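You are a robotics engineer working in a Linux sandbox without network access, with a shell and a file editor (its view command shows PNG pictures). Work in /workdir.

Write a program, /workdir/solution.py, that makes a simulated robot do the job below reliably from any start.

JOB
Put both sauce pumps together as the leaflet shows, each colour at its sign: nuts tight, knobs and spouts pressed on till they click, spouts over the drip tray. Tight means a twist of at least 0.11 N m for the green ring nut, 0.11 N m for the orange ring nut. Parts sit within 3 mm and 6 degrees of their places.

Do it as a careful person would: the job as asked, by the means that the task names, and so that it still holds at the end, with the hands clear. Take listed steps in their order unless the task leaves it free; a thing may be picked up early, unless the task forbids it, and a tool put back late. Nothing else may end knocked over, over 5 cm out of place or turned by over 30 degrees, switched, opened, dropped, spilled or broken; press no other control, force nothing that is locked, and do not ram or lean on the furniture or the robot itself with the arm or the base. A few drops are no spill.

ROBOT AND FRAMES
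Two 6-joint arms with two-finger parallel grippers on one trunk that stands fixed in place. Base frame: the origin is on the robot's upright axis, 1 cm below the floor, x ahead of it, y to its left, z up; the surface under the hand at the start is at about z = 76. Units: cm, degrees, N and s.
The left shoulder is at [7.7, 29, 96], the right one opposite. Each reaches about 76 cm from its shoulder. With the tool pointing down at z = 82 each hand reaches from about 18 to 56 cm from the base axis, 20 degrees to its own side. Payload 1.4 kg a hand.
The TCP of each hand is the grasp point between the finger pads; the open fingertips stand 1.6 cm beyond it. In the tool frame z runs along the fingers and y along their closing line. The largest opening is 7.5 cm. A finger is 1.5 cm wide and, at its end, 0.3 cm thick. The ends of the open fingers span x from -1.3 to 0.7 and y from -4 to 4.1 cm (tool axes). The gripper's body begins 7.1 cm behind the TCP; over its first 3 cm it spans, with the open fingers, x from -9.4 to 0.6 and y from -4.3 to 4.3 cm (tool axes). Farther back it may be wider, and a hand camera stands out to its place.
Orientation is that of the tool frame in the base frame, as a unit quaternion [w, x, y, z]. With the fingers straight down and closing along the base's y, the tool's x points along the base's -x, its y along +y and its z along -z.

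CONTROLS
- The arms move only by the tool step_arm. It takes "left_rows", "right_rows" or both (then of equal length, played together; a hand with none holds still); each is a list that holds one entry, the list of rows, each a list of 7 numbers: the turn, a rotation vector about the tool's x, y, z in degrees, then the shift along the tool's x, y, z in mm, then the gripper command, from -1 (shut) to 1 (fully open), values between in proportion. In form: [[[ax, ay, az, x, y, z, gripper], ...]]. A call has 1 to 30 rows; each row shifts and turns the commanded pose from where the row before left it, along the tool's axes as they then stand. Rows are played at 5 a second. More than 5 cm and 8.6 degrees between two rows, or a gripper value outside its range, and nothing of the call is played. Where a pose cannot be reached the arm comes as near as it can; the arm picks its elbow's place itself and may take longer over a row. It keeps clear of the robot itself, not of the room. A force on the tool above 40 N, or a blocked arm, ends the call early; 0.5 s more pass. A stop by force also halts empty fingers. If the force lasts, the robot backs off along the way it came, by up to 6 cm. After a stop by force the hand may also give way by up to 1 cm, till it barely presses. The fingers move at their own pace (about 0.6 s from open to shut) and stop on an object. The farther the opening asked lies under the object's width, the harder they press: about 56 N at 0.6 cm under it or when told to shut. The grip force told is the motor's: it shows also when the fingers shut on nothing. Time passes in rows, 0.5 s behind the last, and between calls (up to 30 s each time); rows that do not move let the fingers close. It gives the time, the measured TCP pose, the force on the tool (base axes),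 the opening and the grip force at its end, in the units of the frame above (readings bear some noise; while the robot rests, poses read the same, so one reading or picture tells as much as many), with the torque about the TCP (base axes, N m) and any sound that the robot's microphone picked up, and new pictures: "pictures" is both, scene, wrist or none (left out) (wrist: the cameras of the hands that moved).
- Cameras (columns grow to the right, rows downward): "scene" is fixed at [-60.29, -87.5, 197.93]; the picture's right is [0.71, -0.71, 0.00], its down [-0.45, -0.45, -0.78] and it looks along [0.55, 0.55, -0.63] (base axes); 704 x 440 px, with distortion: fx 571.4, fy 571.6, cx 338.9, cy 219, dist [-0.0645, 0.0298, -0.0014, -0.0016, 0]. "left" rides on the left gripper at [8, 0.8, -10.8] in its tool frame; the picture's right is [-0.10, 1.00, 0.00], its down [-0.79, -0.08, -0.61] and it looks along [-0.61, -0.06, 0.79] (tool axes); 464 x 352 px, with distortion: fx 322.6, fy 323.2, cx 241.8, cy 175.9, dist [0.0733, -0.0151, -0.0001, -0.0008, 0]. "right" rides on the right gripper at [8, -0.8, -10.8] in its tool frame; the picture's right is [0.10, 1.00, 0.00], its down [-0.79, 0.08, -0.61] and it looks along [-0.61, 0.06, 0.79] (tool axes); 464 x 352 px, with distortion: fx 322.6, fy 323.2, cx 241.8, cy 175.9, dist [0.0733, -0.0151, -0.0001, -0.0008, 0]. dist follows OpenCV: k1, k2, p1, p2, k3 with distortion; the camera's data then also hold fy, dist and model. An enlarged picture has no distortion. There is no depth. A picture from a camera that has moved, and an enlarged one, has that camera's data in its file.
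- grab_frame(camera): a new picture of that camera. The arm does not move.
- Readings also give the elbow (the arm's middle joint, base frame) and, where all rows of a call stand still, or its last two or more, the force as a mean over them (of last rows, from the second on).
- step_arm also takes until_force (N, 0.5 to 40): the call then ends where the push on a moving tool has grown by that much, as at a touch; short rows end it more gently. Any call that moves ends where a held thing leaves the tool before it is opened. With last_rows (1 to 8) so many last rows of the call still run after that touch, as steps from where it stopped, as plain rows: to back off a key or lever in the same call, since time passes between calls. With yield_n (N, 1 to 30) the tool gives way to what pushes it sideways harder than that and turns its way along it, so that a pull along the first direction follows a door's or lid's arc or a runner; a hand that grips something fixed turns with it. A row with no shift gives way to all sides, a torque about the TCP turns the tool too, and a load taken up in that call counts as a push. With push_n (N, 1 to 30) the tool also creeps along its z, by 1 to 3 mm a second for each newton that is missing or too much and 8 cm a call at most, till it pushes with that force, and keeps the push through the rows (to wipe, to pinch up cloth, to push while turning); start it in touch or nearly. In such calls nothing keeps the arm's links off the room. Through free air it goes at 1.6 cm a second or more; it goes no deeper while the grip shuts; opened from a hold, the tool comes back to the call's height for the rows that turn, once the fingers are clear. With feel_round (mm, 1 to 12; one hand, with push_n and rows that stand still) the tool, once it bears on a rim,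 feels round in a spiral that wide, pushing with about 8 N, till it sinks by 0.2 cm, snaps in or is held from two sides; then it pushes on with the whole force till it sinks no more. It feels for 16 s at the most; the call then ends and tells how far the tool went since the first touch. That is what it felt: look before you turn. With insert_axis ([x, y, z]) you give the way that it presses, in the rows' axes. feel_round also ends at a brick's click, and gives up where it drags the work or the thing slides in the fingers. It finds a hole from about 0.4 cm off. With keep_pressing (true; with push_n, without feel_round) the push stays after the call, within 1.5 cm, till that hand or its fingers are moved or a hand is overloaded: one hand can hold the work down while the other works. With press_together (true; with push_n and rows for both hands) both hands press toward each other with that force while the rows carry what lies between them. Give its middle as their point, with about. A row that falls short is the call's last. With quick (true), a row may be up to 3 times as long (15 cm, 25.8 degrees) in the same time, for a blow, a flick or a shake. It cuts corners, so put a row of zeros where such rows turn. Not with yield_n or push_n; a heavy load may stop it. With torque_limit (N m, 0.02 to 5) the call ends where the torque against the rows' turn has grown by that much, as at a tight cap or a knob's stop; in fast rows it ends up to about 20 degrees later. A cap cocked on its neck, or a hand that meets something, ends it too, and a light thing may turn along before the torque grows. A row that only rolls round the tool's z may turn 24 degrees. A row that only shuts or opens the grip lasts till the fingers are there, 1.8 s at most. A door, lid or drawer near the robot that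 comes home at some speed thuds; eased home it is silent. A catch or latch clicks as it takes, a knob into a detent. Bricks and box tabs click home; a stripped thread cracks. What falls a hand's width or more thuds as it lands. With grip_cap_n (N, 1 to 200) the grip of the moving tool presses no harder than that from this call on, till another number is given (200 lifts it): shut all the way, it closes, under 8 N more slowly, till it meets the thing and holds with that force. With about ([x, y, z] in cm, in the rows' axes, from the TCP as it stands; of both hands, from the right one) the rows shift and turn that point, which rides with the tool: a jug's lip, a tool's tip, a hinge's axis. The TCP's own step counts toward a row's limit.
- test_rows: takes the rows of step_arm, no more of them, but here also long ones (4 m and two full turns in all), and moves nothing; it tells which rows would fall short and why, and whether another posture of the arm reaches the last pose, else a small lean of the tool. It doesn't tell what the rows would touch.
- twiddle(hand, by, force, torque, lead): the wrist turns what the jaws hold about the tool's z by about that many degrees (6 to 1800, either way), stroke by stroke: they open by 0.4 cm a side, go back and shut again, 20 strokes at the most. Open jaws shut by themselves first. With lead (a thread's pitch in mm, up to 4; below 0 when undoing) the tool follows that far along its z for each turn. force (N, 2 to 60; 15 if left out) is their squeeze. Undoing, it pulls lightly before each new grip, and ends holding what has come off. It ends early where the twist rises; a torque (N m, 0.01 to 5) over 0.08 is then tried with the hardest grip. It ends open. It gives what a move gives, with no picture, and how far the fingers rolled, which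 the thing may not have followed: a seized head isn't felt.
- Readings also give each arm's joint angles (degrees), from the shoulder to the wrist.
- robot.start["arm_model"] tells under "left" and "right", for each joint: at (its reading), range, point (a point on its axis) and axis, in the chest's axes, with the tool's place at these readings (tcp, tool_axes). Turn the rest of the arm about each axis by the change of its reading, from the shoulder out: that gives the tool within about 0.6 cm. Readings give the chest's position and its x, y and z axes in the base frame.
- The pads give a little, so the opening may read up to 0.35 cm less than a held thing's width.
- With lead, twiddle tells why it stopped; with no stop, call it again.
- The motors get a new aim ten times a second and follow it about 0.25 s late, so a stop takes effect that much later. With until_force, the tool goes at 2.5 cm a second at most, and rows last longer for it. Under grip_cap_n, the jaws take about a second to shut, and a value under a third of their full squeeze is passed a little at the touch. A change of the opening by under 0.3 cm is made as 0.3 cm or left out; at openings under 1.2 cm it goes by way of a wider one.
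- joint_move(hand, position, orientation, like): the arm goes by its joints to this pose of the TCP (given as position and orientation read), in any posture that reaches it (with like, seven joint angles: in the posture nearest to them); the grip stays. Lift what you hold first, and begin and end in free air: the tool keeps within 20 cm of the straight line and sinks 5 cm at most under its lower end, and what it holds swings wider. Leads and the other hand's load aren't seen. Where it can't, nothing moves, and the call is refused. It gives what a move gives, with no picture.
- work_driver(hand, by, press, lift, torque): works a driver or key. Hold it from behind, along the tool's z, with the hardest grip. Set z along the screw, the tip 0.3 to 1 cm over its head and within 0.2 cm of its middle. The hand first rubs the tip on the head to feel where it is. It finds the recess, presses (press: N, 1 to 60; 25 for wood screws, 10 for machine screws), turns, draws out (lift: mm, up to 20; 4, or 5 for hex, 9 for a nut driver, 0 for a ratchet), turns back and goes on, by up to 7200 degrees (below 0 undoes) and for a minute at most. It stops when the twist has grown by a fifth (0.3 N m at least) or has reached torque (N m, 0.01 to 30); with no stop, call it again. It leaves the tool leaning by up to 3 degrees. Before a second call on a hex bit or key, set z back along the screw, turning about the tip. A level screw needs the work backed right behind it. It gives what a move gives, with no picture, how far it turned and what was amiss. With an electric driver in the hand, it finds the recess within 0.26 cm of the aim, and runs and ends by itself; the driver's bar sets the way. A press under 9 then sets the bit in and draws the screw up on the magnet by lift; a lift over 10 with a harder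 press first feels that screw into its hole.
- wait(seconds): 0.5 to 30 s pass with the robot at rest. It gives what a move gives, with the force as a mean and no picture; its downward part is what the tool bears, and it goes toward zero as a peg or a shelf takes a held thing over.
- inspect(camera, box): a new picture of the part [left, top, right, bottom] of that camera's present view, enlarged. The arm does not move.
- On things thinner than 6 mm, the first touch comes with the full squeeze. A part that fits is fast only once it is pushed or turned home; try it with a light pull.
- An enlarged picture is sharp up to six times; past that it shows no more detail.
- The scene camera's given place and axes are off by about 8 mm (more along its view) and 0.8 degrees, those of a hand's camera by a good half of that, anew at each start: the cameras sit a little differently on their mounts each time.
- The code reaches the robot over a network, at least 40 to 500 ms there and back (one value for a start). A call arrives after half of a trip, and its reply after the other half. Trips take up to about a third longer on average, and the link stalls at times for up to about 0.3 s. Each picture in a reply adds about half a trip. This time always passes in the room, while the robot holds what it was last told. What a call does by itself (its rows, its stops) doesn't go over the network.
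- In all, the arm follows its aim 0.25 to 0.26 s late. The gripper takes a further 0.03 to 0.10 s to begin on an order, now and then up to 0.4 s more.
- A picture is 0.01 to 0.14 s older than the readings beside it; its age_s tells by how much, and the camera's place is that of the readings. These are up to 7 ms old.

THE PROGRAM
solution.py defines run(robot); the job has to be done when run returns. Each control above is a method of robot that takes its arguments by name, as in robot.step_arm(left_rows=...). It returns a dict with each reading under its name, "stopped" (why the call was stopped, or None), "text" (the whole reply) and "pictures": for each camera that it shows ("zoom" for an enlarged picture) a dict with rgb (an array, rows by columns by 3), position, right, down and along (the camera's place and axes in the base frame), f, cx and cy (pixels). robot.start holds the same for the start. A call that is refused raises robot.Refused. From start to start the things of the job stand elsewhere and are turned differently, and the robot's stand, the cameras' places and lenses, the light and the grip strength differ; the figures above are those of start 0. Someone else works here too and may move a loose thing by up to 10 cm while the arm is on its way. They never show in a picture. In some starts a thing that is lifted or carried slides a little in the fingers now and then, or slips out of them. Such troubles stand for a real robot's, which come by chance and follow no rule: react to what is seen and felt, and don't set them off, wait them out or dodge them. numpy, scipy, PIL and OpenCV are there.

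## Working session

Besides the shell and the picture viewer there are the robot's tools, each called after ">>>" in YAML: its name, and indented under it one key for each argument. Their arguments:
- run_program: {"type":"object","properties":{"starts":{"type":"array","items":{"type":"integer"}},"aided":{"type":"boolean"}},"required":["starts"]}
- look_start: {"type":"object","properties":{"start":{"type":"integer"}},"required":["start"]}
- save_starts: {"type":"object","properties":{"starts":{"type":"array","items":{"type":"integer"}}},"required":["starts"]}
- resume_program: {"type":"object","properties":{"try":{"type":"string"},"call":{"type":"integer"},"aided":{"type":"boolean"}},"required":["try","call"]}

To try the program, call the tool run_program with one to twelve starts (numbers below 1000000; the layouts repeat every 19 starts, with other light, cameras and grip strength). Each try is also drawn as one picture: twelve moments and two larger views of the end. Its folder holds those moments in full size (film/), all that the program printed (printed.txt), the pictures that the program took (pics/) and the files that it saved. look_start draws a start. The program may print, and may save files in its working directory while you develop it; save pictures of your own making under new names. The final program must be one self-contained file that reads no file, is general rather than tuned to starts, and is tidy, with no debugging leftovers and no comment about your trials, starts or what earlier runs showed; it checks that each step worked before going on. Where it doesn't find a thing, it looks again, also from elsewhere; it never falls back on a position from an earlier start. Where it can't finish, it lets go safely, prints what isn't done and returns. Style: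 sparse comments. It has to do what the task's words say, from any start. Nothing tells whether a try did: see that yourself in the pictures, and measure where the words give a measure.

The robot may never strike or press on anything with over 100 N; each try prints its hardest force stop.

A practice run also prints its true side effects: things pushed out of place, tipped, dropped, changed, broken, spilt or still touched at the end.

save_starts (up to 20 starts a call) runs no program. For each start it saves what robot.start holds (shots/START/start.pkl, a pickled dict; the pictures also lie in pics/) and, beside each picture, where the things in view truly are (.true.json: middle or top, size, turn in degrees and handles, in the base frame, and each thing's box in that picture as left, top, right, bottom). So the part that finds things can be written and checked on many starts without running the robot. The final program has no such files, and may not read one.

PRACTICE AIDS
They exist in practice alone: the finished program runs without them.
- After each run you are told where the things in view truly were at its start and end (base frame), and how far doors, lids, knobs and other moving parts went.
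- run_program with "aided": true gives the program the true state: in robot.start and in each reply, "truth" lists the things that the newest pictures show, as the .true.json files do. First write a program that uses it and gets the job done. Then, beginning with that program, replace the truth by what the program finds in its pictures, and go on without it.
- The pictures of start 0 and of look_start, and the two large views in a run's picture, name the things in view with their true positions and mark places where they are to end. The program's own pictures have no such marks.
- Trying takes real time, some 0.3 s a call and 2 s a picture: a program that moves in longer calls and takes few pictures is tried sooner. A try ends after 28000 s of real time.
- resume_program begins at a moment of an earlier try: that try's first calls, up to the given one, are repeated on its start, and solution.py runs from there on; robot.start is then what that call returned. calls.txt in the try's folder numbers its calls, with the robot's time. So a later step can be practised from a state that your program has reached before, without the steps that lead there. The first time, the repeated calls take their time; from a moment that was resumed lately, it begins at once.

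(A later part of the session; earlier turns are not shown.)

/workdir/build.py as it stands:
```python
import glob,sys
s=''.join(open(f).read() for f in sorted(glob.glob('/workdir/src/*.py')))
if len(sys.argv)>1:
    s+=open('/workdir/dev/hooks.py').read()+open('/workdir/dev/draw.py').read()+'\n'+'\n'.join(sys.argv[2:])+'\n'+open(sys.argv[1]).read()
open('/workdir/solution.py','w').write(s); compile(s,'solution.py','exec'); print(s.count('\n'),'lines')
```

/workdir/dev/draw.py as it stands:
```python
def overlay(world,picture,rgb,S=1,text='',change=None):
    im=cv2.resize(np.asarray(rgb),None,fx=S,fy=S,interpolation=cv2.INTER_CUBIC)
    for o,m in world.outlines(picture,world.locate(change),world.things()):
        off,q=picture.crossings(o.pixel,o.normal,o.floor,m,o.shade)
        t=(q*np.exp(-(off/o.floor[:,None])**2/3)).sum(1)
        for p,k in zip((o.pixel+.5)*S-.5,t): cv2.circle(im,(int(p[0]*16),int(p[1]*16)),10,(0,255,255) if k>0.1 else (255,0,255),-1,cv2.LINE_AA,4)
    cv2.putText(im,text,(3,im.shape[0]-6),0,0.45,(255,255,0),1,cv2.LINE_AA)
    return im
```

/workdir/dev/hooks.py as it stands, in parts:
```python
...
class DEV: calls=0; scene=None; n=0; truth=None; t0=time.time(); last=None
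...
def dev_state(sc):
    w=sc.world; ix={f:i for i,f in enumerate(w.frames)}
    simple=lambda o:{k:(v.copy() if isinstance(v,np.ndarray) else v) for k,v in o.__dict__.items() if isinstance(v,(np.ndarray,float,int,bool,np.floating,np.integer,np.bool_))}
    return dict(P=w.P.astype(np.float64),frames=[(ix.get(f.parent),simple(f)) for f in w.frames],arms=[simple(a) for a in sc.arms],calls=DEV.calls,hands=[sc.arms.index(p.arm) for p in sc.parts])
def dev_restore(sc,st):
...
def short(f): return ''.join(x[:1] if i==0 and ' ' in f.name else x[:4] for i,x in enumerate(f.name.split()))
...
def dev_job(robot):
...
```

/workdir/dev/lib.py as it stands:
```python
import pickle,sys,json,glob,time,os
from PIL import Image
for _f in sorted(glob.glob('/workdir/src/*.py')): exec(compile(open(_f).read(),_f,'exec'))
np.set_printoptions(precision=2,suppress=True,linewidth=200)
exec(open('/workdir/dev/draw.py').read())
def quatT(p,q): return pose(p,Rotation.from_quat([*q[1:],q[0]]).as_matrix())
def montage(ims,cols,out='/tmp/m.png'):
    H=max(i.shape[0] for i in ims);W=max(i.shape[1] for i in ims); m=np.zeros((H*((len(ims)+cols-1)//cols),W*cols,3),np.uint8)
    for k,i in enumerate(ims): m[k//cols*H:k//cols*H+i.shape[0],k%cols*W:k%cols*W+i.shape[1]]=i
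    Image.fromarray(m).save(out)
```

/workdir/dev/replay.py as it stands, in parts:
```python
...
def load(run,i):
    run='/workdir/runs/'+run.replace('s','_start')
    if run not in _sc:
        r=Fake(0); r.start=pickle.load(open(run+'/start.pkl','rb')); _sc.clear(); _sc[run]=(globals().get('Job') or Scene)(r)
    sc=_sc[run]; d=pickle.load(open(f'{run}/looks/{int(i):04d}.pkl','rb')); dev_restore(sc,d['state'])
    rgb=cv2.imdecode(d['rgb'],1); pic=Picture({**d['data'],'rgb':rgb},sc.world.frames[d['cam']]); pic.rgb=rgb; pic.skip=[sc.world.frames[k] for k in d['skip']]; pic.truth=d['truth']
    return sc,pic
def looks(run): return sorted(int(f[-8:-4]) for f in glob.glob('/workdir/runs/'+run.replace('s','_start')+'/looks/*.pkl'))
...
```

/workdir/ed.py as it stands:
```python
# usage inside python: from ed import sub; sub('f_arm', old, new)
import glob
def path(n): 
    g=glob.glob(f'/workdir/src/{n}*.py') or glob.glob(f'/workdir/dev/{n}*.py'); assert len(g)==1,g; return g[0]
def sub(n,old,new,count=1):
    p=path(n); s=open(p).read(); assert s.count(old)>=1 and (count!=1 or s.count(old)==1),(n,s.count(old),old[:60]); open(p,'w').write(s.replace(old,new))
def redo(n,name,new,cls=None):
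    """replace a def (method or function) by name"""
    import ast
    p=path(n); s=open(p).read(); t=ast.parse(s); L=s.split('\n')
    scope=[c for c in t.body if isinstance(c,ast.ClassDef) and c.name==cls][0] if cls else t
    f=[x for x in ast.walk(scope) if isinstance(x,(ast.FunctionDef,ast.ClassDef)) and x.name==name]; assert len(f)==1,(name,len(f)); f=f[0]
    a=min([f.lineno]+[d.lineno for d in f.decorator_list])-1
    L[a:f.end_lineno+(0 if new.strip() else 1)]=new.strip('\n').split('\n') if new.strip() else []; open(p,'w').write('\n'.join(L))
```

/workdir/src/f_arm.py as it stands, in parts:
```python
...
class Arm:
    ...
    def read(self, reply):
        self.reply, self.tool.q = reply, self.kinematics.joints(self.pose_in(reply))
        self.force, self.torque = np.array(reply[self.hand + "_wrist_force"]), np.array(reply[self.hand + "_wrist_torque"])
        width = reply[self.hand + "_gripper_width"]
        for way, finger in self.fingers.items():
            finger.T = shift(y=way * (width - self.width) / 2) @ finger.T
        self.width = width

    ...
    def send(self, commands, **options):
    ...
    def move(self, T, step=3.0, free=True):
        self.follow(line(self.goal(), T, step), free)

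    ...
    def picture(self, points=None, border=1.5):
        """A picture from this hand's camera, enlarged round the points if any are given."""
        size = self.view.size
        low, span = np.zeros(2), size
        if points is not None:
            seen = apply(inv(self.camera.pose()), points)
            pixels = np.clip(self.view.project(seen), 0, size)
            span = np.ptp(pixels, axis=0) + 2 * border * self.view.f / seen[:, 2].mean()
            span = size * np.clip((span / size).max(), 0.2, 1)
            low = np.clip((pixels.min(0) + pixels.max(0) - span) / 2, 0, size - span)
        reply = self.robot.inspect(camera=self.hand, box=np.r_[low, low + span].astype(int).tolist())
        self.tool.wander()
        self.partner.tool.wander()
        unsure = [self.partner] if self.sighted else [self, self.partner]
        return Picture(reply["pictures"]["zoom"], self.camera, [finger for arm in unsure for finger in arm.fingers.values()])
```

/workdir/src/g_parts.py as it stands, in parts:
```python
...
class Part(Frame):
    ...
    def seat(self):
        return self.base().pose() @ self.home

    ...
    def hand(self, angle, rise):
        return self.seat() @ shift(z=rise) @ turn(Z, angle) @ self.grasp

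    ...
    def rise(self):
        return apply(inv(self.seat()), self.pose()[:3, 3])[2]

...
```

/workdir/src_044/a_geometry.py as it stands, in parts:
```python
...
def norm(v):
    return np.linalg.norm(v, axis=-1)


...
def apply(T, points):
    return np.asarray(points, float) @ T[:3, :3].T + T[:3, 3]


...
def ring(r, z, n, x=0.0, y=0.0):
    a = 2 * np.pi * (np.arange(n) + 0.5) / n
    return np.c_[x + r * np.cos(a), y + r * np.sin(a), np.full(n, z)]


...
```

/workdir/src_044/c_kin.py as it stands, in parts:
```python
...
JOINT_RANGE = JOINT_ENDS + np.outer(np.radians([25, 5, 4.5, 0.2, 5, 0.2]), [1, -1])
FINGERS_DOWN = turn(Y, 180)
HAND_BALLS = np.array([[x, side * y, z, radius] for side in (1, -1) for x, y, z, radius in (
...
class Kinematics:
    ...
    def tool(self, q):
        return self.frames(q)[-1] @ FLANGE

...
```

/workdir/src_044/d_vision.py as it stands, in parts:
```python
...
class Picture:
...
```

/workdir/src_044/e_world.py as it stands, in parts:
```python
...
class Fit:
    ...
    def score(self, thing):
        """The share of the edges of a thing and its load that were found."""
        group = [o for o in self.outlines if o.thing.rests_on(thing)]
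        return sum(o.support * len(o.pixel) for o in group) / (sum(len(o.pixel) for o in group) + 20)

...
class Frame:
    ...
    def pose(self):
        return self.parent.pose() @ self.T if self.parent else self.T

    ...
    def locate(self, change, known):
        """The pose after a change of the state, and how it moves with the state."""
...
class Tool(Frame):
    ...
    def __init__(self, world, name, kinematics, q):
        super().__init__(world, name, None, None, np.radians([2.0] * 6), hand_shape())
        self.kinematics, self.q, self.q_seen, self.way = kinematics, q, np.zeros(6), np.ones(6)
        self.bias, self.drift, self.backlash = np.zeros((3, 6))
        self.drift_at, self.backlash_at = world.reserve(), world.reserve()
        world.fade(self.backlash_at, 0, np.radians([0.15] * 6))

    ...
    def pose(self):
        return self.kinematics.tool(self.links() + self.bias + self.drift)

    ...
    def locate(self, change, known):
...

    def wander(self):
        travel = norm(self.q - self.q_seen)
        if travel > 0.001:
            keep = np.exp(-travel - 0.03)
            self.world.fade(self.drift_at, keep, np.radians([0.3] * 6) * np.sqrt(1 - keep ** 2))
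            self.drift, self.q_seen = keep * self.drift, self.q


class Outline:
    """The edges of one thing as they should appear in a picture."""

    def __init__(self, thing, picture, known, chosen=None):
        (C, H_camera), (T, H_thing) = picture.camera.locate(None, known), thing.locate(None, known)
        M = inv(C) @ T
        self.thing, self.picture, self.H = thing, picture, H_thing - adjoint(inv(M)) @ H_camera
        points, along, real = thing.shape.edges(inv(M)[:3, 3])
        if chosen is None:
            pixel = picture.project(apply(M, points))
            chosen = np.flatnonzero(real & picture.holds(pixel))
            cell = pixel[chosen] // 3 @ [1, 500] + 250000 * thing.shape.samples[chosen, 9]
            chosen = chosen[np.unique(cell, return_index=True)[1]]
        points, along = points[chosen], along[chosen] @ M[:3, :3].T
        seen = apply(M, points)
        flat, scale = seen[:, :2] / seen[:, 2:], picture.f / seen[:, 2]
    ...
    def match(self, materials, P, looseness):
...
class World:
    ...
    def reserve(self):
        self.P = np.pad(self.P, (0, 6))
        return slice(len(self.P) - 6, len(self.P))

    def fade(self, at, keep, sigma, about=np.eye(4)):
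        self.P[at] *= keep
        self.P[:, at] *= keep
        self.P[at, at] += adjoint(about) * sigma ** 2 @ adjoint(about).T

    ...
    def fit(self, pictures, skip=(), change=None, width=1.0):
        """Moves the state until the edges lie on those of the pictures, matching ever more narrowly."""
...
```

```bash
cd /workdir && cat > /tmp/t.py <<'E'
exec(open('/workdir/dev/replay.py').read())
for run,c in (('045s9',459),('045s9',497),('045s9',526),('045s9',542),('045s9',552),('045s11',428),('045s11',435)):
    sc,pic=load(run,c); arm=sc.arms[0]; w=sc.world
    T0=arm.tool.pose(); w.fade(arm.tool.drift_at,1,np.radians([2.0]*6)); res=[]
    for j in range(1,6):
        for a in (-4,-2,0,2,4):
            if a==0 and j>1: continue
            ch=np.zeros(len(w.P)); ch[arm.tool.drift_at][j]=np.radians(a)*(0.4 if j<3 else 1)
            f=w.fit([pic],(),ch); res.append((f.score(sc.station),j,a,f))
    s,j,a,f=max(res,key=lambda r:r[0]); T=arm.tool.locate(f.change,{})[0]
    print(run,c,round(s,2),j,a,np.degrees(f.change[arm.tool.drift_at]).round(1),(T-T0)[:3,3].round(2),[round(r[0],2) for r in res],' '.join(f'{short(o.thing)}:{o.support*100:.0f}' for o in f.outlines))
E
python3 /tmp/t.py | sed 's/np.float64//g; s/[()]//g'
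```

```text
045s9 459 0.59 1 4 [-0.4 -0.1  1.9 -0.1 -1.4 -0.6] [-0.72 -0.58 -0.86] [0.23, 0.25, 0.2, 0.47, 0.59, 0.22, 0.26, 0.43, 0.47, 0.25, 0.26, 0.29, 0.14, 0.24, 0.38, 0.25, 0.2, 0.27, 0.26, 0.24, 0.28] lfing:76 lfing:64 stat:50 gjar:60 glid:85 gbarr:52 gnut:42
045s9 497 0.75 1 4 [-0.5  0.4  1.4 -0.1 -0.7 -1.5] [-0.52 -0.52 -1.07] [0.17, 0.22, 0.3, 0.43, 0.75, 0.2, 0.23, 0.27, 0.54, 0.26, 0.18, 0.3, 0.13, 0.46, 0.35, 0.25, 0.19, 0.3, 0.25, 0.29, 0.26] lfing:79 lfing:65 stat:70 gjar:64 glid:87 gbarr:80 gnut:71
045s9 526 0.72 1 4 [-0.   0.9  1.   0.4 -1.2 -1.8] [-0.57 -0.23 -1.33] [0.19, 0.21, 0.24, 0.41, 0.72, 0.21, 0.25, 0.3, 0.36, 0.3, 0.21, 0.26, 0.21, 0.26, 0.38, 0.22, 0.19, 0.19, 0.24, 0.24, 0.24] lfing:75 lfing:79 gjar:19 glid:85 gbarr:69 gnut:71
045s9 542 0.33 4 -4 [-2.6 -0.2  0.5 -0.   1.6  1.7] [-0.74 -1.63  0.03] [0.16, 0.26, 0.2, 0.23, 0.25, 0.18, 0.25, 0.21, 0.19, 0.11, 0.22, 0.24, 0.18, 0.33, 0.26, 0.17, 0.15, 0.21, 0.24, 0.24, 0.22] lfing:81 lfing:72 stat:53 gtray:3 gjar:18 glid:36 gbarr:43 gpist:21 gnut:37 olid:0
045s9 552 0.74 1 -2 [-0.   0.9 -1.1 -0.2 -0.1  0.6] [ 0.32 -0.14 -0.19] [0.44, 0.74, 0.73, 0.59, 0.25, 0.46, 0.73, 0.59, 0.28, 0.42, 0.71, 0.32, 0.18, 0.29, 0.72, 0.74, 0.28, 0.73, 0.74, 0.73, 0.73] lfing:81 lfing:72 stat:59 gjar:69 glid:83 gbarr:76 gpist:71 gnut:77
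045s11 428 0.75 3 2 [ 0.2  0.5  0.8  0.5 -0.1 -0.6] [-0.42  0.32 -0.86] [0.21, 0.34, 0.44, 0.63, 0.75, 0.29, 0.35, 0.6, 0.74, 0.16, 0.32, 0.75, 0.47, 0.26, 0.36, 0.39, 0.28, 0.39, 0.35, 0.45, 0.42] lfing:76 lfing:61 stat:73 gjar:66 glid:85 gbarr:81 gnut:69
045s11 435 0.7 2 2 [ 0.5  1.2 -0.1 -1.   0.2  0. ] [ 0.44  0.33 -0.94] [0.28, 0.37, 0.5, 0.7, 0.35, 0.39, 0.4, 0.7, 0.52, 0.27, 0.43, 0.38, 0.22, 0.52, 0.64, 0.25, 0.25, 0.49, 0.49, 0.43, 0.48] lfing:75 lfing:71 gjar:68 glid:82 gbarr:70 gnut:72
```

```bash
cd /workdir && cat > /tmp/t.py <<'E'
import pickle,glob,re,numpy as np
np.set_printoptions(precision=1,suppress=True,linewidth=200)
for d in sorted(glob.glob('/workdir/runs/0[34][2-8]_start*')):
    try: txt=open(d+'/printed.txt').read()
    except: continue
    L=sorted(int(f[-8:-4]) for f in glob.glob(d+'/looks/*.pkl'))
    for m in list(re.finditer(r'== (\w+) nut.*?stroke\[\d+\] (\[.*?\]).*?look (\d+) (\w)',txt,re.S)):
        c=int(m[3]); 
        if c not in L or c==L[-1]: continue
        st=[pickle.load(open(f'{d}/looks/{k:04d}.pkl','rb'))['state'] for k in (c,L[L.index(c)+1])]
        t=[[f for _,f in s['frames'] if 'bias' in f][m[4]=='r'] for s in st]
        print(d[-11:],c,m[4],m[2],np.degrees(t[0]['q']).round(),'bias',np.degrees(t[0]['bias']+t[0]['drift']),'bl',np.degrees(t[0]['backlash']).round(2).tolist(),'d',np.degrees(t[1]['bias']+t[1]['drift']-t[0]['bias']-t[0]['drift']))
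E
python3 /tmp/t.py; python3 - <<'E'
import pickle
s=pickle.load(open('/workdir/runs/045_start9/start.pkl','rb')); m=s['arm_model']['left']
for k,v in m.items(): print(k,v)
print([k for k in s]); print(s.get('left_joint angles'))
E
```

```text
037_start39 466 l [ 64 -80] [-27.  60. -56.  81.  18. -73.] bias [-1.4 -0.4  0.5 -2.   0.3  1. ] bl [0.12, 0.05, -0.01, 0.03, 0.06, 0.04] d [ 0.1  0.1  0.  -0.1  0.1 -0. ]
037_start39 571 r [ 80 -56] [ 29.  63. -62.  80.  24. -75.] bias [-0.9  0.3  0.   1.3 -0.9 -0.3] bl [0.15, 0.08, 0.03, 0.06, 0.1, 0.03] d [-0.  -0.  -0.   0.  -0.1 -0.1]
038_start38 418 l [ 80 -72] [-35.  32.  -7.  59.  14. -78.] bias [ 1.   0.  -0.1  3.6 -0.1 -1.3] bl [0.07, 0.05, 0.02, 0.08, 0.06, 0.03] d [ 0.1  0.   0.   0.   0.2 -0. ]
038_start38 533 r [ 80 -80] [ 41.  38. -17.  65.   9. -79.] bias [ 0.1  0.1 -0.4  1.7  1.5 -2.9] bl [0.15, 0.08, 0.02, 0.11, 0.08, 0.02] d [ 0.1  0.1  0.1 -0.   0.  -0.1]
038_start43 475 l [ 32 -48] [-33.  61. -53.  45.  31. -38.] bias [-0.5 -0.2  0.3 -0.3 -1.   4. ] bl [0.12, 0.03, 0.01, 0.05, 0.08, 0.01] d [ 0.   0.   0.   0.  -0.1 -0. ]
038_start43 651 r [ 48 -48] [ 18.  61. -58.  57.  30. -51.] bias [-1.6  0.4 -0.2  3.   0.7  3.9] bl [0.16, 0.07, 0.03, -0.06, 0.08, 0.02] d [-0.   0.2  0.1  0.1 -0.2  0.1]
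042_start42 448 l [ 80 -80] [-13.  61. -60.  83.  19. -85.] bias [0.5 0.1 0.1 2.3 0.3 3.7] bl [0.16, 0.06, 0.03, 0.08, 0.09, 0.04] d [-0.   0.1  0.1  0.1 -0.2 -0. ]
042_start42 545 r [ 40 -24] [ 32.  69. -62.  41.  29. -27.] bias [ 0.6 -0.2  0.7 -0.6  0.8 -2.1] bl [0.15, 0.06, -0.0, -0.01, 0.07, 0.11] d [-0.1 -0.1  0.1  0.1 -0.2  0.1]
044_start40 463 l [ 56 -64] [-30.  64. -66.  84.  22. -63.] bias [-2.1 -0.3  0.1 -2.7  0.3  2.2] bl [0.09, 0.01, -0.01, 0.04, 0.04, 0.04] d [ 0.   0.4  0.1 -0.3 -0.  -0.1]
044_start40 589 r [ 48 -64] [ 25.  59. -56.  69.  26. -58.] bias [-1.8  0.1  0.5  2.  -0.7  2. ] bl [0.14, 0.07, -0.0, 0.03, 0.08, 0.12] d [ 0.   0.1  0.1  0.1 -0.  -0.1]
044_start41 609 l [ 80 -80] [ -9.  26.  -1.  62.   8. -75.] bias [ 1.1 -0.   0.2  0.2  1.4 -1.5] bl [0.15, 0.0, 0.02, 0.03, 0.12, 0.04] d [-0.1  0.   0.  -0.1  0.  -0. ]
044_start41 702 r [ 40 -40] [ 43.  62. -58.  64.  25. -42.] bias [ 1.8 -0.1  0.8 -3.7 -1.6  3.9] bl [0.11, 0.01, 0.0, 0.02, 0.08, 0.07] d [-0.3  0.4  0.  -0.2  0.1 -0. ]
045_start11 428 l [ 56 -64] [-23.  65. -67.  78.  19. -59.] bias [-0.4 -0.6  0.9  0.5  3.3 -1.3] bl [0.15, 0.05, -0.0, 0.02, 0.13, 0.05] d [-0.2 -0.6 -0.1  0.5 -0.2  0.1]
045_start11 564 r [ 48 -40] [ 26.  59. -51.  53.  29. -42.] bias [ 0.6 -0.3  0.6 -0.7 -0.   1.7] bl [0.16, 0.02, 0.0, 0.04, 0.06, 0.08] d [-0.  -0.   0.1  0.1 -0.  -0.1]
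/045_start8 392 l [ 64 -64] [-35.  59. -57.  75.  23. -66.] bias [ 1.6  0.3  0.2  1.3 -0.5  3.9] bl [0.13, 0.07, -0.0, 0.0, 0.08, 0.02] d [ 0.1  0.2 -0.  -0.2  0.1 -0. ]
/045_start8 501 r [ 72 -64] [ 24.  56. -52.  81.  19. -67.] bias [ 1.9 -0.1 -0.1 -2.7 -0.4 -4.1] bl [0.13, 0.02, 0.0, 0.02, 0.07, 0.05] d [-0.1  0.2  0.1 -0.1 -0.1 -0.1]
/045_start9 459 l [ 64 -72] [-23.  62. -64.  80.  22. -66.] bias [ 1.8 -0.1  0.4  2.8  1.8 -4. ] bl [0.11, 0.07, 0.01, 0.05, 0.16, 0.02] d [-0.  -0.2 -0.1  0.1 -0.   0.1]
/045_start9 679 r [ 48 -40] [ 27.  61. -54.  51.  31. -40.] bias [ 0.7 -0.3  0.6 -1.6  2.5 -0.8] bl [0.15, 0.05, 0.05, 0.05, 0.04, 0.16] d [-0.1 -0.1  0.1  0.3  0.1 -0.2]
at [28.41, 10.66, 0.0, 93.53, 74.86, 89.28, 28.09]
range [[-148.0, 173.0], [-88.0, 118.0], [0.0, 0.0], [2.0, 175.0], [-88.0, 88.0], [2.0, 178.0], [-118.0, 118.0]]
point [[6.0, 30.0, -4.09], [7.76, 29.05, 0.0], [7.76, 29.05, 0.0], [12.05, 26.72, 25.94], [34.24, 14.72, 25.76], [37.82, 12.78, 18.42], [34.38, 14.6, 14.83]]
axis [[0.0, 0.0, -1.0], [0.4759, 0.8795, 0.0], [0.0, 0.0, 0.0], [0.4759, 0.8795, 0.0], [0.4759, 0.8795, 0.0], [0.8794, -0.4758, 0.0166], [-0.0086, 0.0189, 0.9998]]
slides [False, False, False, False, False, False, False]
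tcp [30.09, 14.37, 1.69]
tool_axes [[-0.9999, 0.0057, -0.0088], [0.0059, 0.9998, -0.0188], [0.0086, -0.0189, -0.9998]]
['stopped', 'text', 'time_s', 'left_position', 'left_orientation', 'left_wrist_force', 'left_wrist_torque', 'left_gripper_width', 'left_finger_force', 'left_joint angles', 'left_elbow', 'right_position', 'right_orientation', 'right_wrist_force', 'right_wrist_torque', 'right_gripper_width', 'right_finger_force', 'right_joint angles', 'right_elbow', 'chest position', 'chest axes', 'pictures', 'arm_model']
[28.4, 10.7, 0.0, 93.5, 74.9, 89.3, 28.1]
```

```bash
cd /workdir && cat > dev/x_str.py <<'E'
def run(robot):
    try:
        sc=dev_job(robot); nut=sc.parts[12]; arm=nut.arm; w=sc.world
        print(robot.start.keys())
        def probe(tag):
            pic=arm.picture(apply(nut.seat(),ring(7,0,6))); P=w.P.copy()
            T0=arm.tool.pose(); w.fade(arm.tool.drift_at,1,np.radians([1.0]*6)); res=[]
            for a in (0,1.6):
                ch=np.zeros(len(w.P)); ch[arm.tool.drift_at][1]=np.radians(a)
                f=w.fit([pic],(),ch); res.append((f.score(sc.station),f))
            s,f=max(res,key=lambda r:r[0]); T=arm.tool.locate(f.change,{})[0]; w.P=P
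            print(tag,DEV.calls,round(s,2),np.degrees(f.change[arm.tool.drift_at]).round(1),(T-T0)[:3,3].round(2),np.degrees(arm.tool.q).round(1),arm.reply['left_joint angles'],arm.force)
        arm.send([arm.command]*2); probe('now')
        for a in (56,48,32,0,-32,-56,-72,-32,0,32,48,56,64):
            arm.move(nut.hand(a,nut.rise()+1.3),2,free=False); probe(a)
    except Exception: traceback.print_exc(file=sys.stdout)
E
python3 build.py dev/x_str.py 'FROM="045s9",459'
```

```text
2234 lines
```

>>> resume_program:
  try: "045_start9"
  call: 459

```text
start 9: the program ran to its end; ended at 996 s after 28 calls; force stops 0; side effects: none; picture: runs/046_start9/film.png
truly, at the start (base frame, cm): sauce station middle [50.5, 7.8, 77.6], turned -90.0 degrees; sauce jar middle [60.0, 25.5, 80.1], turned -90.0 degrees; green jar lid middle [60.0, 36.0, 77.2], turned -90.0 degrees; green pump barrel middle [48.0, 23.5, 80.7], turned -90.0 degrees; valve ball middle [37.3, 0.7, 76.1], turned -132.0 degrees; pump spring middle [39.0, 28.5, 77.8], turned -90.0 degrees; green piston middle [48.0, 30.3, 80.1], turned -90.0 degrees; portion collar middle [39.0, 34.0, 76.6], turned -90.0 degrees; sauce jar middle [62.3, -9.5, 80.1], turned -90.0 degrees; orange jar lid middle [62.3, -20.0, 77.2], turned -90.0 degrees; orange pump barrel middle [50.3, -7.6, 80.7], turned -90.0 degrees; valve ball middle [43.9, -5.8, 76.6], turned -57.0 degrees; pump spring middle [41.3, -12.7, 77.8], turned -90.0 degrees; orange piston middle [50.3, -14.4, 80.1], turned -90.0 degrees; portion collar middle [41.3, -18.2, 76.6], turned -90.0 degrees; green ring nut middle [39.0, 40.0, 76.7], turned -90.0 degrees
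truly, at the end (base frame, cm): sauce station middle [50.5, 7.8, 77.6], turned -90.0 degrees; sauce jar middle [54.0, 12.7, 80.4], turned -90.0 degrees; green jar lid middle [54.0, 12.7, 85.3], turned -90.0 degrees; green pump barrel middle [56.2, 12.7, 82.5], turned -89.0 degrees; valve ball middle [56.3, 12.7, 78.9], turned -115.0 degrees; pump spring middle [56.1, 12.7, 81.9], turned -105.0 degrees; green piston middle [56.1, 12.8, 88.2], turned -106.0 degrees; portion collar middle [39.0, 34.0, 76.6], turned -90.0 degrees; sauce jar middle [53.8, 3.0, 80.4], turned -90.0 degrees; orange jar lid middle [53.8, 3.1, 85.3], turned -90.0 degrees; orange pump barrel middle [56.0, 3.1, 82.5], turned -91.0 degrees; valve ball middle [56.0, 3.1, 78.9], turned -71.0 degrees; pump spring middle [56.1, 3.1, 81.9], turned -91.0 degrees; orange piston middle [56.1, 3.2, 88.2], turned -76.0 degrees; portion collar middle [41.3, -18.1, 76.6], turned -90.0 degrees; green ring nut middle [56.2, 12.7, 87.9], turned -121.0 degrees
2. ] [21.5, 48.1, 0.0, 53.7, 55.8, 103.2, 32.1] [ 1.2 -0.3  1.3]
  move[468] left err [ 0.05 -0.11 -0.04] F [ 4.8 -2.3  0.2] M [0.   0.07 0.02]
0 469 0.68 [-0.2 -0.1  0.3 -0.  -0.   0. ] [-0.15 -0.13 -0.08] [-19.5  43.6 -27.9  46.4  -0.   -0.3] [19.5, 43.5, 0.0, 62.2, 46.2, 90.0, 0.3] [ 4.8 -2.3  0.2]
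  move[470] left err [ 0.2  -0.11  0.22] F [-1.3 -0.1 -0.3] M [-0.02  0.01  0.01]
-32 471 0.68 [ 0.1 -0.   0.2  0.  -0.6  0.5] [-0.1  -0.03 -0.08] [-17.4  45.7 -32.2  51.  -13.8  31.2] [17.4, 45.7, 0.0, 57.9, 50.9, 76.2, -31.2] [-1.3 -0.1 -0.3]
  move[472] left err [ 0.19 -0.09  0.28] F [-4.  -0.6 -1.3] M [ 0.04 -0.01  0.06]
-56 473 0.64 [-0.1 -0.2  0.6  0.   0.4  0.2] [-0.17  0.08 -0.14] [-16.2  52.3 -44.9  64.3 -21.8  56.2] [16.2, 52.2, 0.0, 45.5, 64.1, 68.2, -56.2] [-4.  -0.6 -1.3]
  move[474] left err [ 0.3  -0.07  0.4 ] F [-3.1  0.9 -0.9] M [-0.02 -0.04  0.04]
-72 475 0.62 [-0.8  0.1  1.4 -0.2  0.4 -0.3] [-0.56 -0.51 -0.75] [-15.6  59.5 -58.9  76.7 -25.4  73.6] [15.6, 59.6, 0.0, 31.0, 76.7, 64.6, -73.5] [-3.1  0.9 -0.9]
  move[476] left err [-0.05 -0.04 -0.13] F [-1.6  0.4 -0.6] M [-0.04  0.01 -0.04]
-32 477 0.69 [ 0.1 -0.1  0.2  0.1  0.3  0.2] [-0.05  0.16  0.02] [-17.8  45.7 -31.8  51.2 -13.1  31.7] [17.7, 45.7, 0.0, 58.2, 51.2, 76.8, -31.6] [-1.6  0.4 -0.6]
  move[478] left err [ 0.12 -0.13  0.62] F [-2.8  2.3 -1.1] M [-0.04 -0.04 -0.04]
0 479 0.69 [-0.1 -0.3  0.2  0.1  0.   0.4] [-0.09  0.02  0.14] [-19.9  43.3 -28.9  47.4   0.6  -0. ] [19.9, 43.3, 0.0, 61.1, 47.3, 90.6, 0.0] [-2.8  2.3 -1.1]
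  move[480] left err [ 0.11 -0.07  0.22] F [-2.6  1.6 -1.8] M [-0.03 -0.01 -0.01]
32 481 0.71 [ 0.3 -0.1  0.4 -0.2 -0.4  0.1] [-0.    0.16 -0.09] [-21.7  47.8 -36.1  55.5  13.3 -31.6] [21.7, 47.8, 0.0, 53.9, 55.5, 103.3, 31.7] [-2.6  1.6 -1.8]
  move[482] left err [ 0.17 -0.11  0.32] F [-2.3  1.1  0.1] M [-0.03  0.01 -0.02]
48 483 0.75 [ 0.1 -0.1  0.5 -0.3 -0.4  0.3] [-0.05  0.06 -0.16] [-22.5  53.1 -46.4  65.6  18.5 -48.4] [22.5, 52.9, 0.0, 43.9, 65.3, 108.6, 48.5] [-2.3  1.1  0.1]
  move[484] left err [ 0.13 -0.03  0.29] F [-4.8  2.  -0.7] M [ 0.01 -0.01 -0.03]
56 485 0.74 [-0.   0.1  0.8 -0.1 -0.4  0. ] [-0.24 -0.06 -0.43] [-22.7  56.1 -52.1  71.1  20.4 -56.9] [22.7, 56.2, 0.0, 37.7, 71.2, 110.4, 57.0] [-4.8  2.  -0.7]
  move[486] left err [ 0.18 -0.2   0.41] F [ 1.5 -0.5  0.6] M [ 0.01  0.02 -0.03]
64 487 0.74 [-0.5  0.4  1.3  0.1 -0.5 -0.9] [-0.57 -0.48 -0.93] [-23.   62.2 -64.2  80.3  21.8 -65.8] [23.1, 61.9, 0.0, 26.3, 80.1, 111.8, 65.8] [ 1.5 -0.5  0.6]
```

```bash
cd /workdir && cat > /tmp/t.py <<'E'
exec(open('/workdir/dev/replay.py').read())
for run,c in [('046s9',c) for c in (461,463,475,485,487)]:
    sc,pic=load(run,c); arm=sc.arms[0]; w=sc.world; T0=arm.tool.pose(); out=[]
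    for a in (0,-0.5,-1):
        ch=np.zeros(len(w.P)); ch[arm.tool.drift_at][1]=np.radians(a)
        f=w.fit([pic],(),ch); out.append(round(float(f.score(sc.station)),2))
    print(c,round(pic.f/332,1),out)
E
python3 /tmp/t.py
```

```text
461 1.4 [0.26, 0.24, 0.22]
463 1.4 [0.67, 0.36, 0.26]
475 1.4 [0.61, 0.37, 0.16]
485 1.4 [0.74, 0.45, 0.35]
487 1.4 [0.25, 0.23, 0.21]
```

```bash
cd /workdir && cat > e.py <<'E'
from ed import *
sub('c_','FINGERS_DOWN = turn','STRETCHED = np.radians(-42)\nFINGERS_DOWN = turn')
redo('e_','wander','''
    def wander(self):
        """The drift changes with the way gone, and most of all as the elbow nears straight."""
        travel, stretch = norm(self.q - self.q_seen), np.ptp(np.minimum([self.q[2], self.q_seen[2]], STRETCHED))
        if travel > 0.001:
            keep = np.exp(-travel - 0.03)
            self.world.fade(self.drift_at, keep, np.radians([0.3] * 6) * np.sqrt(1 - keep ** 2) + 0.025 * stretch)
            self.drift, self.q_seen, self.astray = keep * self.drift, self.q, self.astray or stretch > 0.1

    def take_bearings(self, picture):
        """Tries other drifts when the hand is too far astray for the edges to match."""
        world, self.astray = self.world, False
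        trials = itertools.product((0, -0.7, 0.7), (0, 0.6, -0.6, 1.2, -1.2), [0], (0, 1.6, -1.6), [0], [0])
        best, change = (0.45, 0), np.zeros(len(world.P))
        for trial in sorted(trials, key=np.count_nonzero):
            change[self.drift_at] = np.radians(trial)
            fit = world.fit([picture], (), change)
            if fit.score(world.table) > best[0]:
                best = fit.score(world.table), fit.change[self.drift_at] * any(trial)
            if best[0] > 0.58:
                break
        self.drift = self.drift + best[1]
''')
sub('e_','self.drift_at, self.backlash_at = world.reserve(), world.reserve()','self.drift_at, self.backlash_at, self.astray = world.reserve(), world.reserve(), False')
sub('f_','''        return Picture(reply["pictures"]["zoom"], self.camera, [finger for arm in unsure for finger in arm.fingers.values()])
''','''        picture = Picture(reply["pictures"]["zoom"], self.camera, [finger for arm in unsure for finger in arm.fingers.values()])
        if self.tool.astray:
            self.tool.take_bearings(picture)
        return picture
''')
E
python3 e.py; cat > /tmp/t.py <<'E'
exec(open('/workdir/dev/replay.py').read())
def test(run,c,infl):
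    sc,pic=load(run,c); w=sc.world; tool=pic.camera.parent; T0=tool.pose(); t=time.time()
    s0=w.fit([pic]).score(w.table)
    w.fade(tool.drift_at,1,np.full(6,infl)); tool.take_bearings(pic); f=w.fit([pic]); 
    print(run,c,round(pic.f/332,1),round(np.degrees(tool.q[2])),f'{s0:.2f} -> {f.score(w.table):.2f}',(tool.pose()-T0)[:3,3].round(2),(tool.locate(f.change,{})[0]-T0)[:3,3].round(2),round(time.time()-t),flush=True)
if sys.argv[1]=='a':
  for c in (461,487): test('046s9',c,0)
  for c in (459,497,526,542): test('045s9',c,0.01)
  for c in (428,435): test('045s11',c,0.01)
else:
  for run in ('045s9','044s40'):
    last={}
    for c in looks(run):
        d=pickle.load(open('/workdir/runs/'+run.replace('s','_start')+f'/looks/{c:04d}.pkl','rb')); fr=d['state']['frames']; q=fr[fr[d['cam']][0]][1]['q']
        st=np.ptp(np.minimum([q[2],last.get(d['cam'],0)],STRETCHED)); last[d['cam']]=q[2]
        if st>0.1: test(run,c,0.025*st)
E
python3 /tmp/t.py a > /tmp/a.txt & python3 /tmp/t.py b; wait; echo; cat /tmp/a.txt
```

```text
045s9 31 1.0 -50 0.61 -> 0.61 [0. 0. 0.] [-0.36  0.54 -0.49] 7
045s9 74 1.0 -7 0.69 -> 0.69 [0. 0. 0.] [-0.24 -0.2  -0.11] 7
045s9 138 1.2 -52 0.75 -> 0.75 [0. 0. 0.] [-0.1   0.18  0.07] 6
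045s9 143 1.2 -35 0.74 -> 0.74 [0. 0. 0.] [ 0.09 -0.2  -0.11] 2
045s9 193 1.5 -52 0.69 -> 0.69 [0. 0. 0.] [-0.03  0.07  0.05] 1
045s9 196 1.6 -45 0.67 -> 0.67 [0. 0. 0.] [ 0.1  -0.08  0.01] 1
045s9 206 1.5 -52 0.79 -> 0.79 [0. 0. 0.] [-0.09  0.05 -0.1 ] 2
045s9 237 1.0 -16 0.68 -> 0.69 [0. 0. 0.] [ 0.03 -0.06  0.1 ] 2
045s9 238 1.5 -54 0.74 -> 0.74 [0. 0. 0.] [-0.18 -0.41  0.1 ] 1
045s9 243 1.5 -45 0.73 -> 0.73 [0. 0. 0.] [0.18 0.07 0.37] 1
045s9 339 1.8 -50 0.72 -> 0.72 [0. 0. 0.] [-0.09 -0.01 -0.03] 4
045s9 345 1.8 -43 0.71 -> 0.71 [0. 0. 0.] [0.08 0.04 0.3 ] 2
045s9 421 1.3 -59 0.60 -> 0.62 [0. 0. 0.] [ 0.   -0.01  0.09] 1
045s9 427 1.3 -33 0.73 -> 0.73 [0. 0. 0.] [-0.15 -0.03 -0.08] 1
045s9 459 2.5 -64 0.24 -> 0.75 [-0.71 -0.36 -0.77] [-0.61 -0.37 -0.9 ] 8
045s9 497 2.5 -64 0.28 -> 0.74 [-0.3  -0.4  -0.96] [-0.39 -0.54 -1.07] 4
045s9 504 2.5 -72 0.24 -> 0.71 [-0.29 -0.41 -1.23] [-0.32 -0.49 -1.28] 16
045s9 511 2.5 -66 0.23 -> 0.75 [-0.37 -0.28 -1.35] [-0.36 -0.35 -1.47] 22
045s9 526 2.5 -72 0.24 -> 0.64 [-0.32 -0.2  -1.24] [-0.37 -0.31 -1.29] 5
045s9 548 1.0 -59 0.64 -> 0.64 [0. 0. 0.] [-0.05 -0.29 -0.8 ] 1
045s9 552 2.5 -50 0.72 -> 0.73 [0. 0. 0.] [ 0.18 -0.09 -0.19] 0
045s9 567 2.4 -56 0.67 -> 0.67 [0. 0. 0.] [-0.13 -0.18 -0.53] 0
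045s9 578 1.0 -46 0.62 -> 0.62 [0. 0. 0.] [0.19 0.17 0.09] 1
045s9 582 2.5 -54 0.74 -> 0.74 [0. 0. 0.] [-0.08 -0.11 -0.53] 0
045s9 593 1.0 -45 0.63 -> 0.64 [0. 0. 0.] [0.12 0.14 0.1 ] 1
045s9 597 2.5 -53 0.66 -> 0.66 [0. 0. 0.] [-0.16 -0.14 -0.43] 1
045s9 622 2.5 -58 0.45 -> 0.75 [-0.35 -0.17 -0.65] [-0.36 -0.18 -0.66] 1
045s9 635 1.0 -44 0.63 -> 0.63 [0. 0. 0.] [ 0.28  0.14 -0.19] 1
045s9 639 2.5 -56 0.55 -> 0.72 [-0.19 -0.27 -0.65] [-0.24 -0.27 -0.67] 1
045s9 653 2.1 -76 0.52 -> 0.74 [0. 0. 0.] [-0.27 -0.03 -0.6 ] 0
045s9 667 1.0 -20 0.66 -> 0.66 [0. 0. 0.] [0.44 0.15 0.31] 1
045s9 679 2.3 -54 0.70 -> 0.71 [0. 0. 0.] [-0.06 -0.19 -0.05] 1
045s9 710 2.3 -58 0.71 -> 0.71 [0. 0. 0.] [-0.11 -0.01 -0.05] 1
045s9 717 2.3 -52 0.71 -> 0.71 [0. 0. 0.] [ 0.04 -0.03 -0.01] 1
045s9 803 2.3 -37 0.76 -> 0.75 [0. 0. 0.] [-0.12 -0.11 -0.08] 0
045s9 939 1.5 -49 0.65 -> 0.65 [0. 0. 0.] [-0.03  0.06  0.06] 1
045s9 943 1.7 -28 0.71 -> 0.71 [0. 0. 0.] [0.07 0.07 0.12] 1
045s9 979 1.3 -56 0.71 -> 0.71 [0. 0. 0.] [-0.08 -0.13 -0.05] 1
045s9 982 1.3 -40 0.71 -> 0.71 [0. 0. 0.] [ 0.05 -0.02 -0.02] 1
045s9 998 1.8 -51 0.71 -> 0.71 [0. 0. 0.] [-0.03 -0.01 -0.07] 1
044s40 236 1.4 -53 0.76 -> 0.76 [0. 0. 0.] [ 0.02 -0.07  0.  ] 0
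044s40 240 1.4 -42 0.78 -> 0.78 [0. 0. 0.] [ 0.03 -0.03 -0.03] 0
044s40 261 2.1 -49 0.71 -> 0.71 [0. 0. 0.] [-0.07 -0.04 -0.18] 1
044s40 284 1.0 -18 0.63 -> 0.63 [0. 0. 0.] [ 0.01 -0.05  0.03] 1
044s40 396 1.3 -48 0.66 -> 0.67 [0. 0. 0.] [-0.04  0.05  0.11] 1
044s40 422 1.0 -17 0.65 -> 0.65 [0. 0. 0.] [-0.04  0.1   0.13] 1
044s40 424 1.3 -59 0.72 -> 0.73 [0. 0. 0.] [ 0.21 -0.05 -0.08] 0
044s40 428 1.3 -40 0.73 -> 0.73 [0. 0. 0.] [ 0.02  0.01 -0.1 ] 1
044s40 448 1.8 -49 0.67 -> 0.67 [0. 0. 0.] [ 0.03  0.15 -0.09] 1
044s40 463 2.4 -66 0.73 -> 0.71 [0. 0. 0.] [ 0.15 -0.15 -0.5 ] 1
044s40 470 2.4 -59 0.71 -> 0.72 [0. 0. 0.] [0.09 0.02 0.09] 0
044s40 573 1.0 -5 0.63 -> 0.63 [0. 0. 0.] [ 0.02 -0.02  0.09] 1
044s40 589 2.3 -56 0.72 -> 0.72 [0. 0. 0.] [-0.12 -0.06 -0.18] 1
044s40 698 1.0 -38 0.62 -> 0.62 [0. 0. 0.] [-0.05  0.12  0.04] 1
044s40 699 1.7 -53 0.69 -> 0.69 [0. 0. 0.] [-0.05  0.02 -0.25] 1
044s40 704 2.0 -47 0.69 -> 0.69 [0. 0. 0.] [-0.04 -0.09 -0.01] 1
044s40 729 1.0 -7 0.62 -> 0.62 [0. 0. 0.] [-0.02  0.05  0.12] 1
044s40 742 2.2 -48 0.74 -> 0.74 [0. 0. 0.] [-0.01 -0.03 -0.05] 0
044s40 755 1.0 -38 0.63 -> 0.63 [0. 0. 0.] [-0.04  0.06  0.01] 1
044s40 756 1.9 -52 0.67 -> 0.67 [0. 0. 0.] [ 0.02  0.08 -0.27] 1
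044s40 784 1.9 -67 0.67 -> 0.68 [0. 0. 0.] [ 0.2  -0.01 -0.43] 1
044s40 797 1.0 -7 0.60 -> 0.60 [0. 0. 0.] [-0.05  0.08  0.09] 1
044s40 837 1.4 -49 0.61 -> 0.61 [0. 0. 0.] [-0.04 -0.1  -0.07] 1
044s40 843 1.5 -28 0.67 -> 0.67 [0. 0. 0.] [ 0.    0.03 -0.01] 1
044s40 880 1.3 -59 0.70 -> 0.70 [0. 0. 0.] [-0.23  0.32  0.11] 1
044s40 886 1.4 -40 0.74 -> 0.74 [0. 0. 0.] [ 0.03 -0.06  0.05] 1

046s9 461 1.4 -64 0.27 -> 0.75 [-0.52 -0.15 -0.95] [-0.6  -0.45 -0.97] 18
046s9 487 1.4 -64 0.27 -> 0.75 [-0.54 -0.12 -0.91] [-0.59 -0.47 -0.93] 6
045s9 459 2.5 -64 0.24 -> 0.75 [-0.76 -0.34 -0.76] [-0.61 -0.36 -0.9 ] 11
045s9 497 2.5 -64 0.28 -> 0.75 [-0.37 -0.53 -1.1 ] [-0.44 -0.54 -1.08] 4
045s9 526 2.5 -72 0.24 -> 0.64 [-0.22 -0.37 -1.19] [-0.41 -0.48 -1.25] 4
045s9 542 2.0 -70 0.18 -> 0.23 [0. 0. 0.] [-0.54 -0.57  0.21] 43
045s11 428 2.3 -67 0.36 -> 0.74 [-0.46  0.18 -0.8 ] [-0.27  0.21 -0.84] 2
045s11 435 2.5 -71 0.44 -> 0.70 [ 0.35  0.32 -0.92] [ 0.43  0.34 -0.94] 3
```

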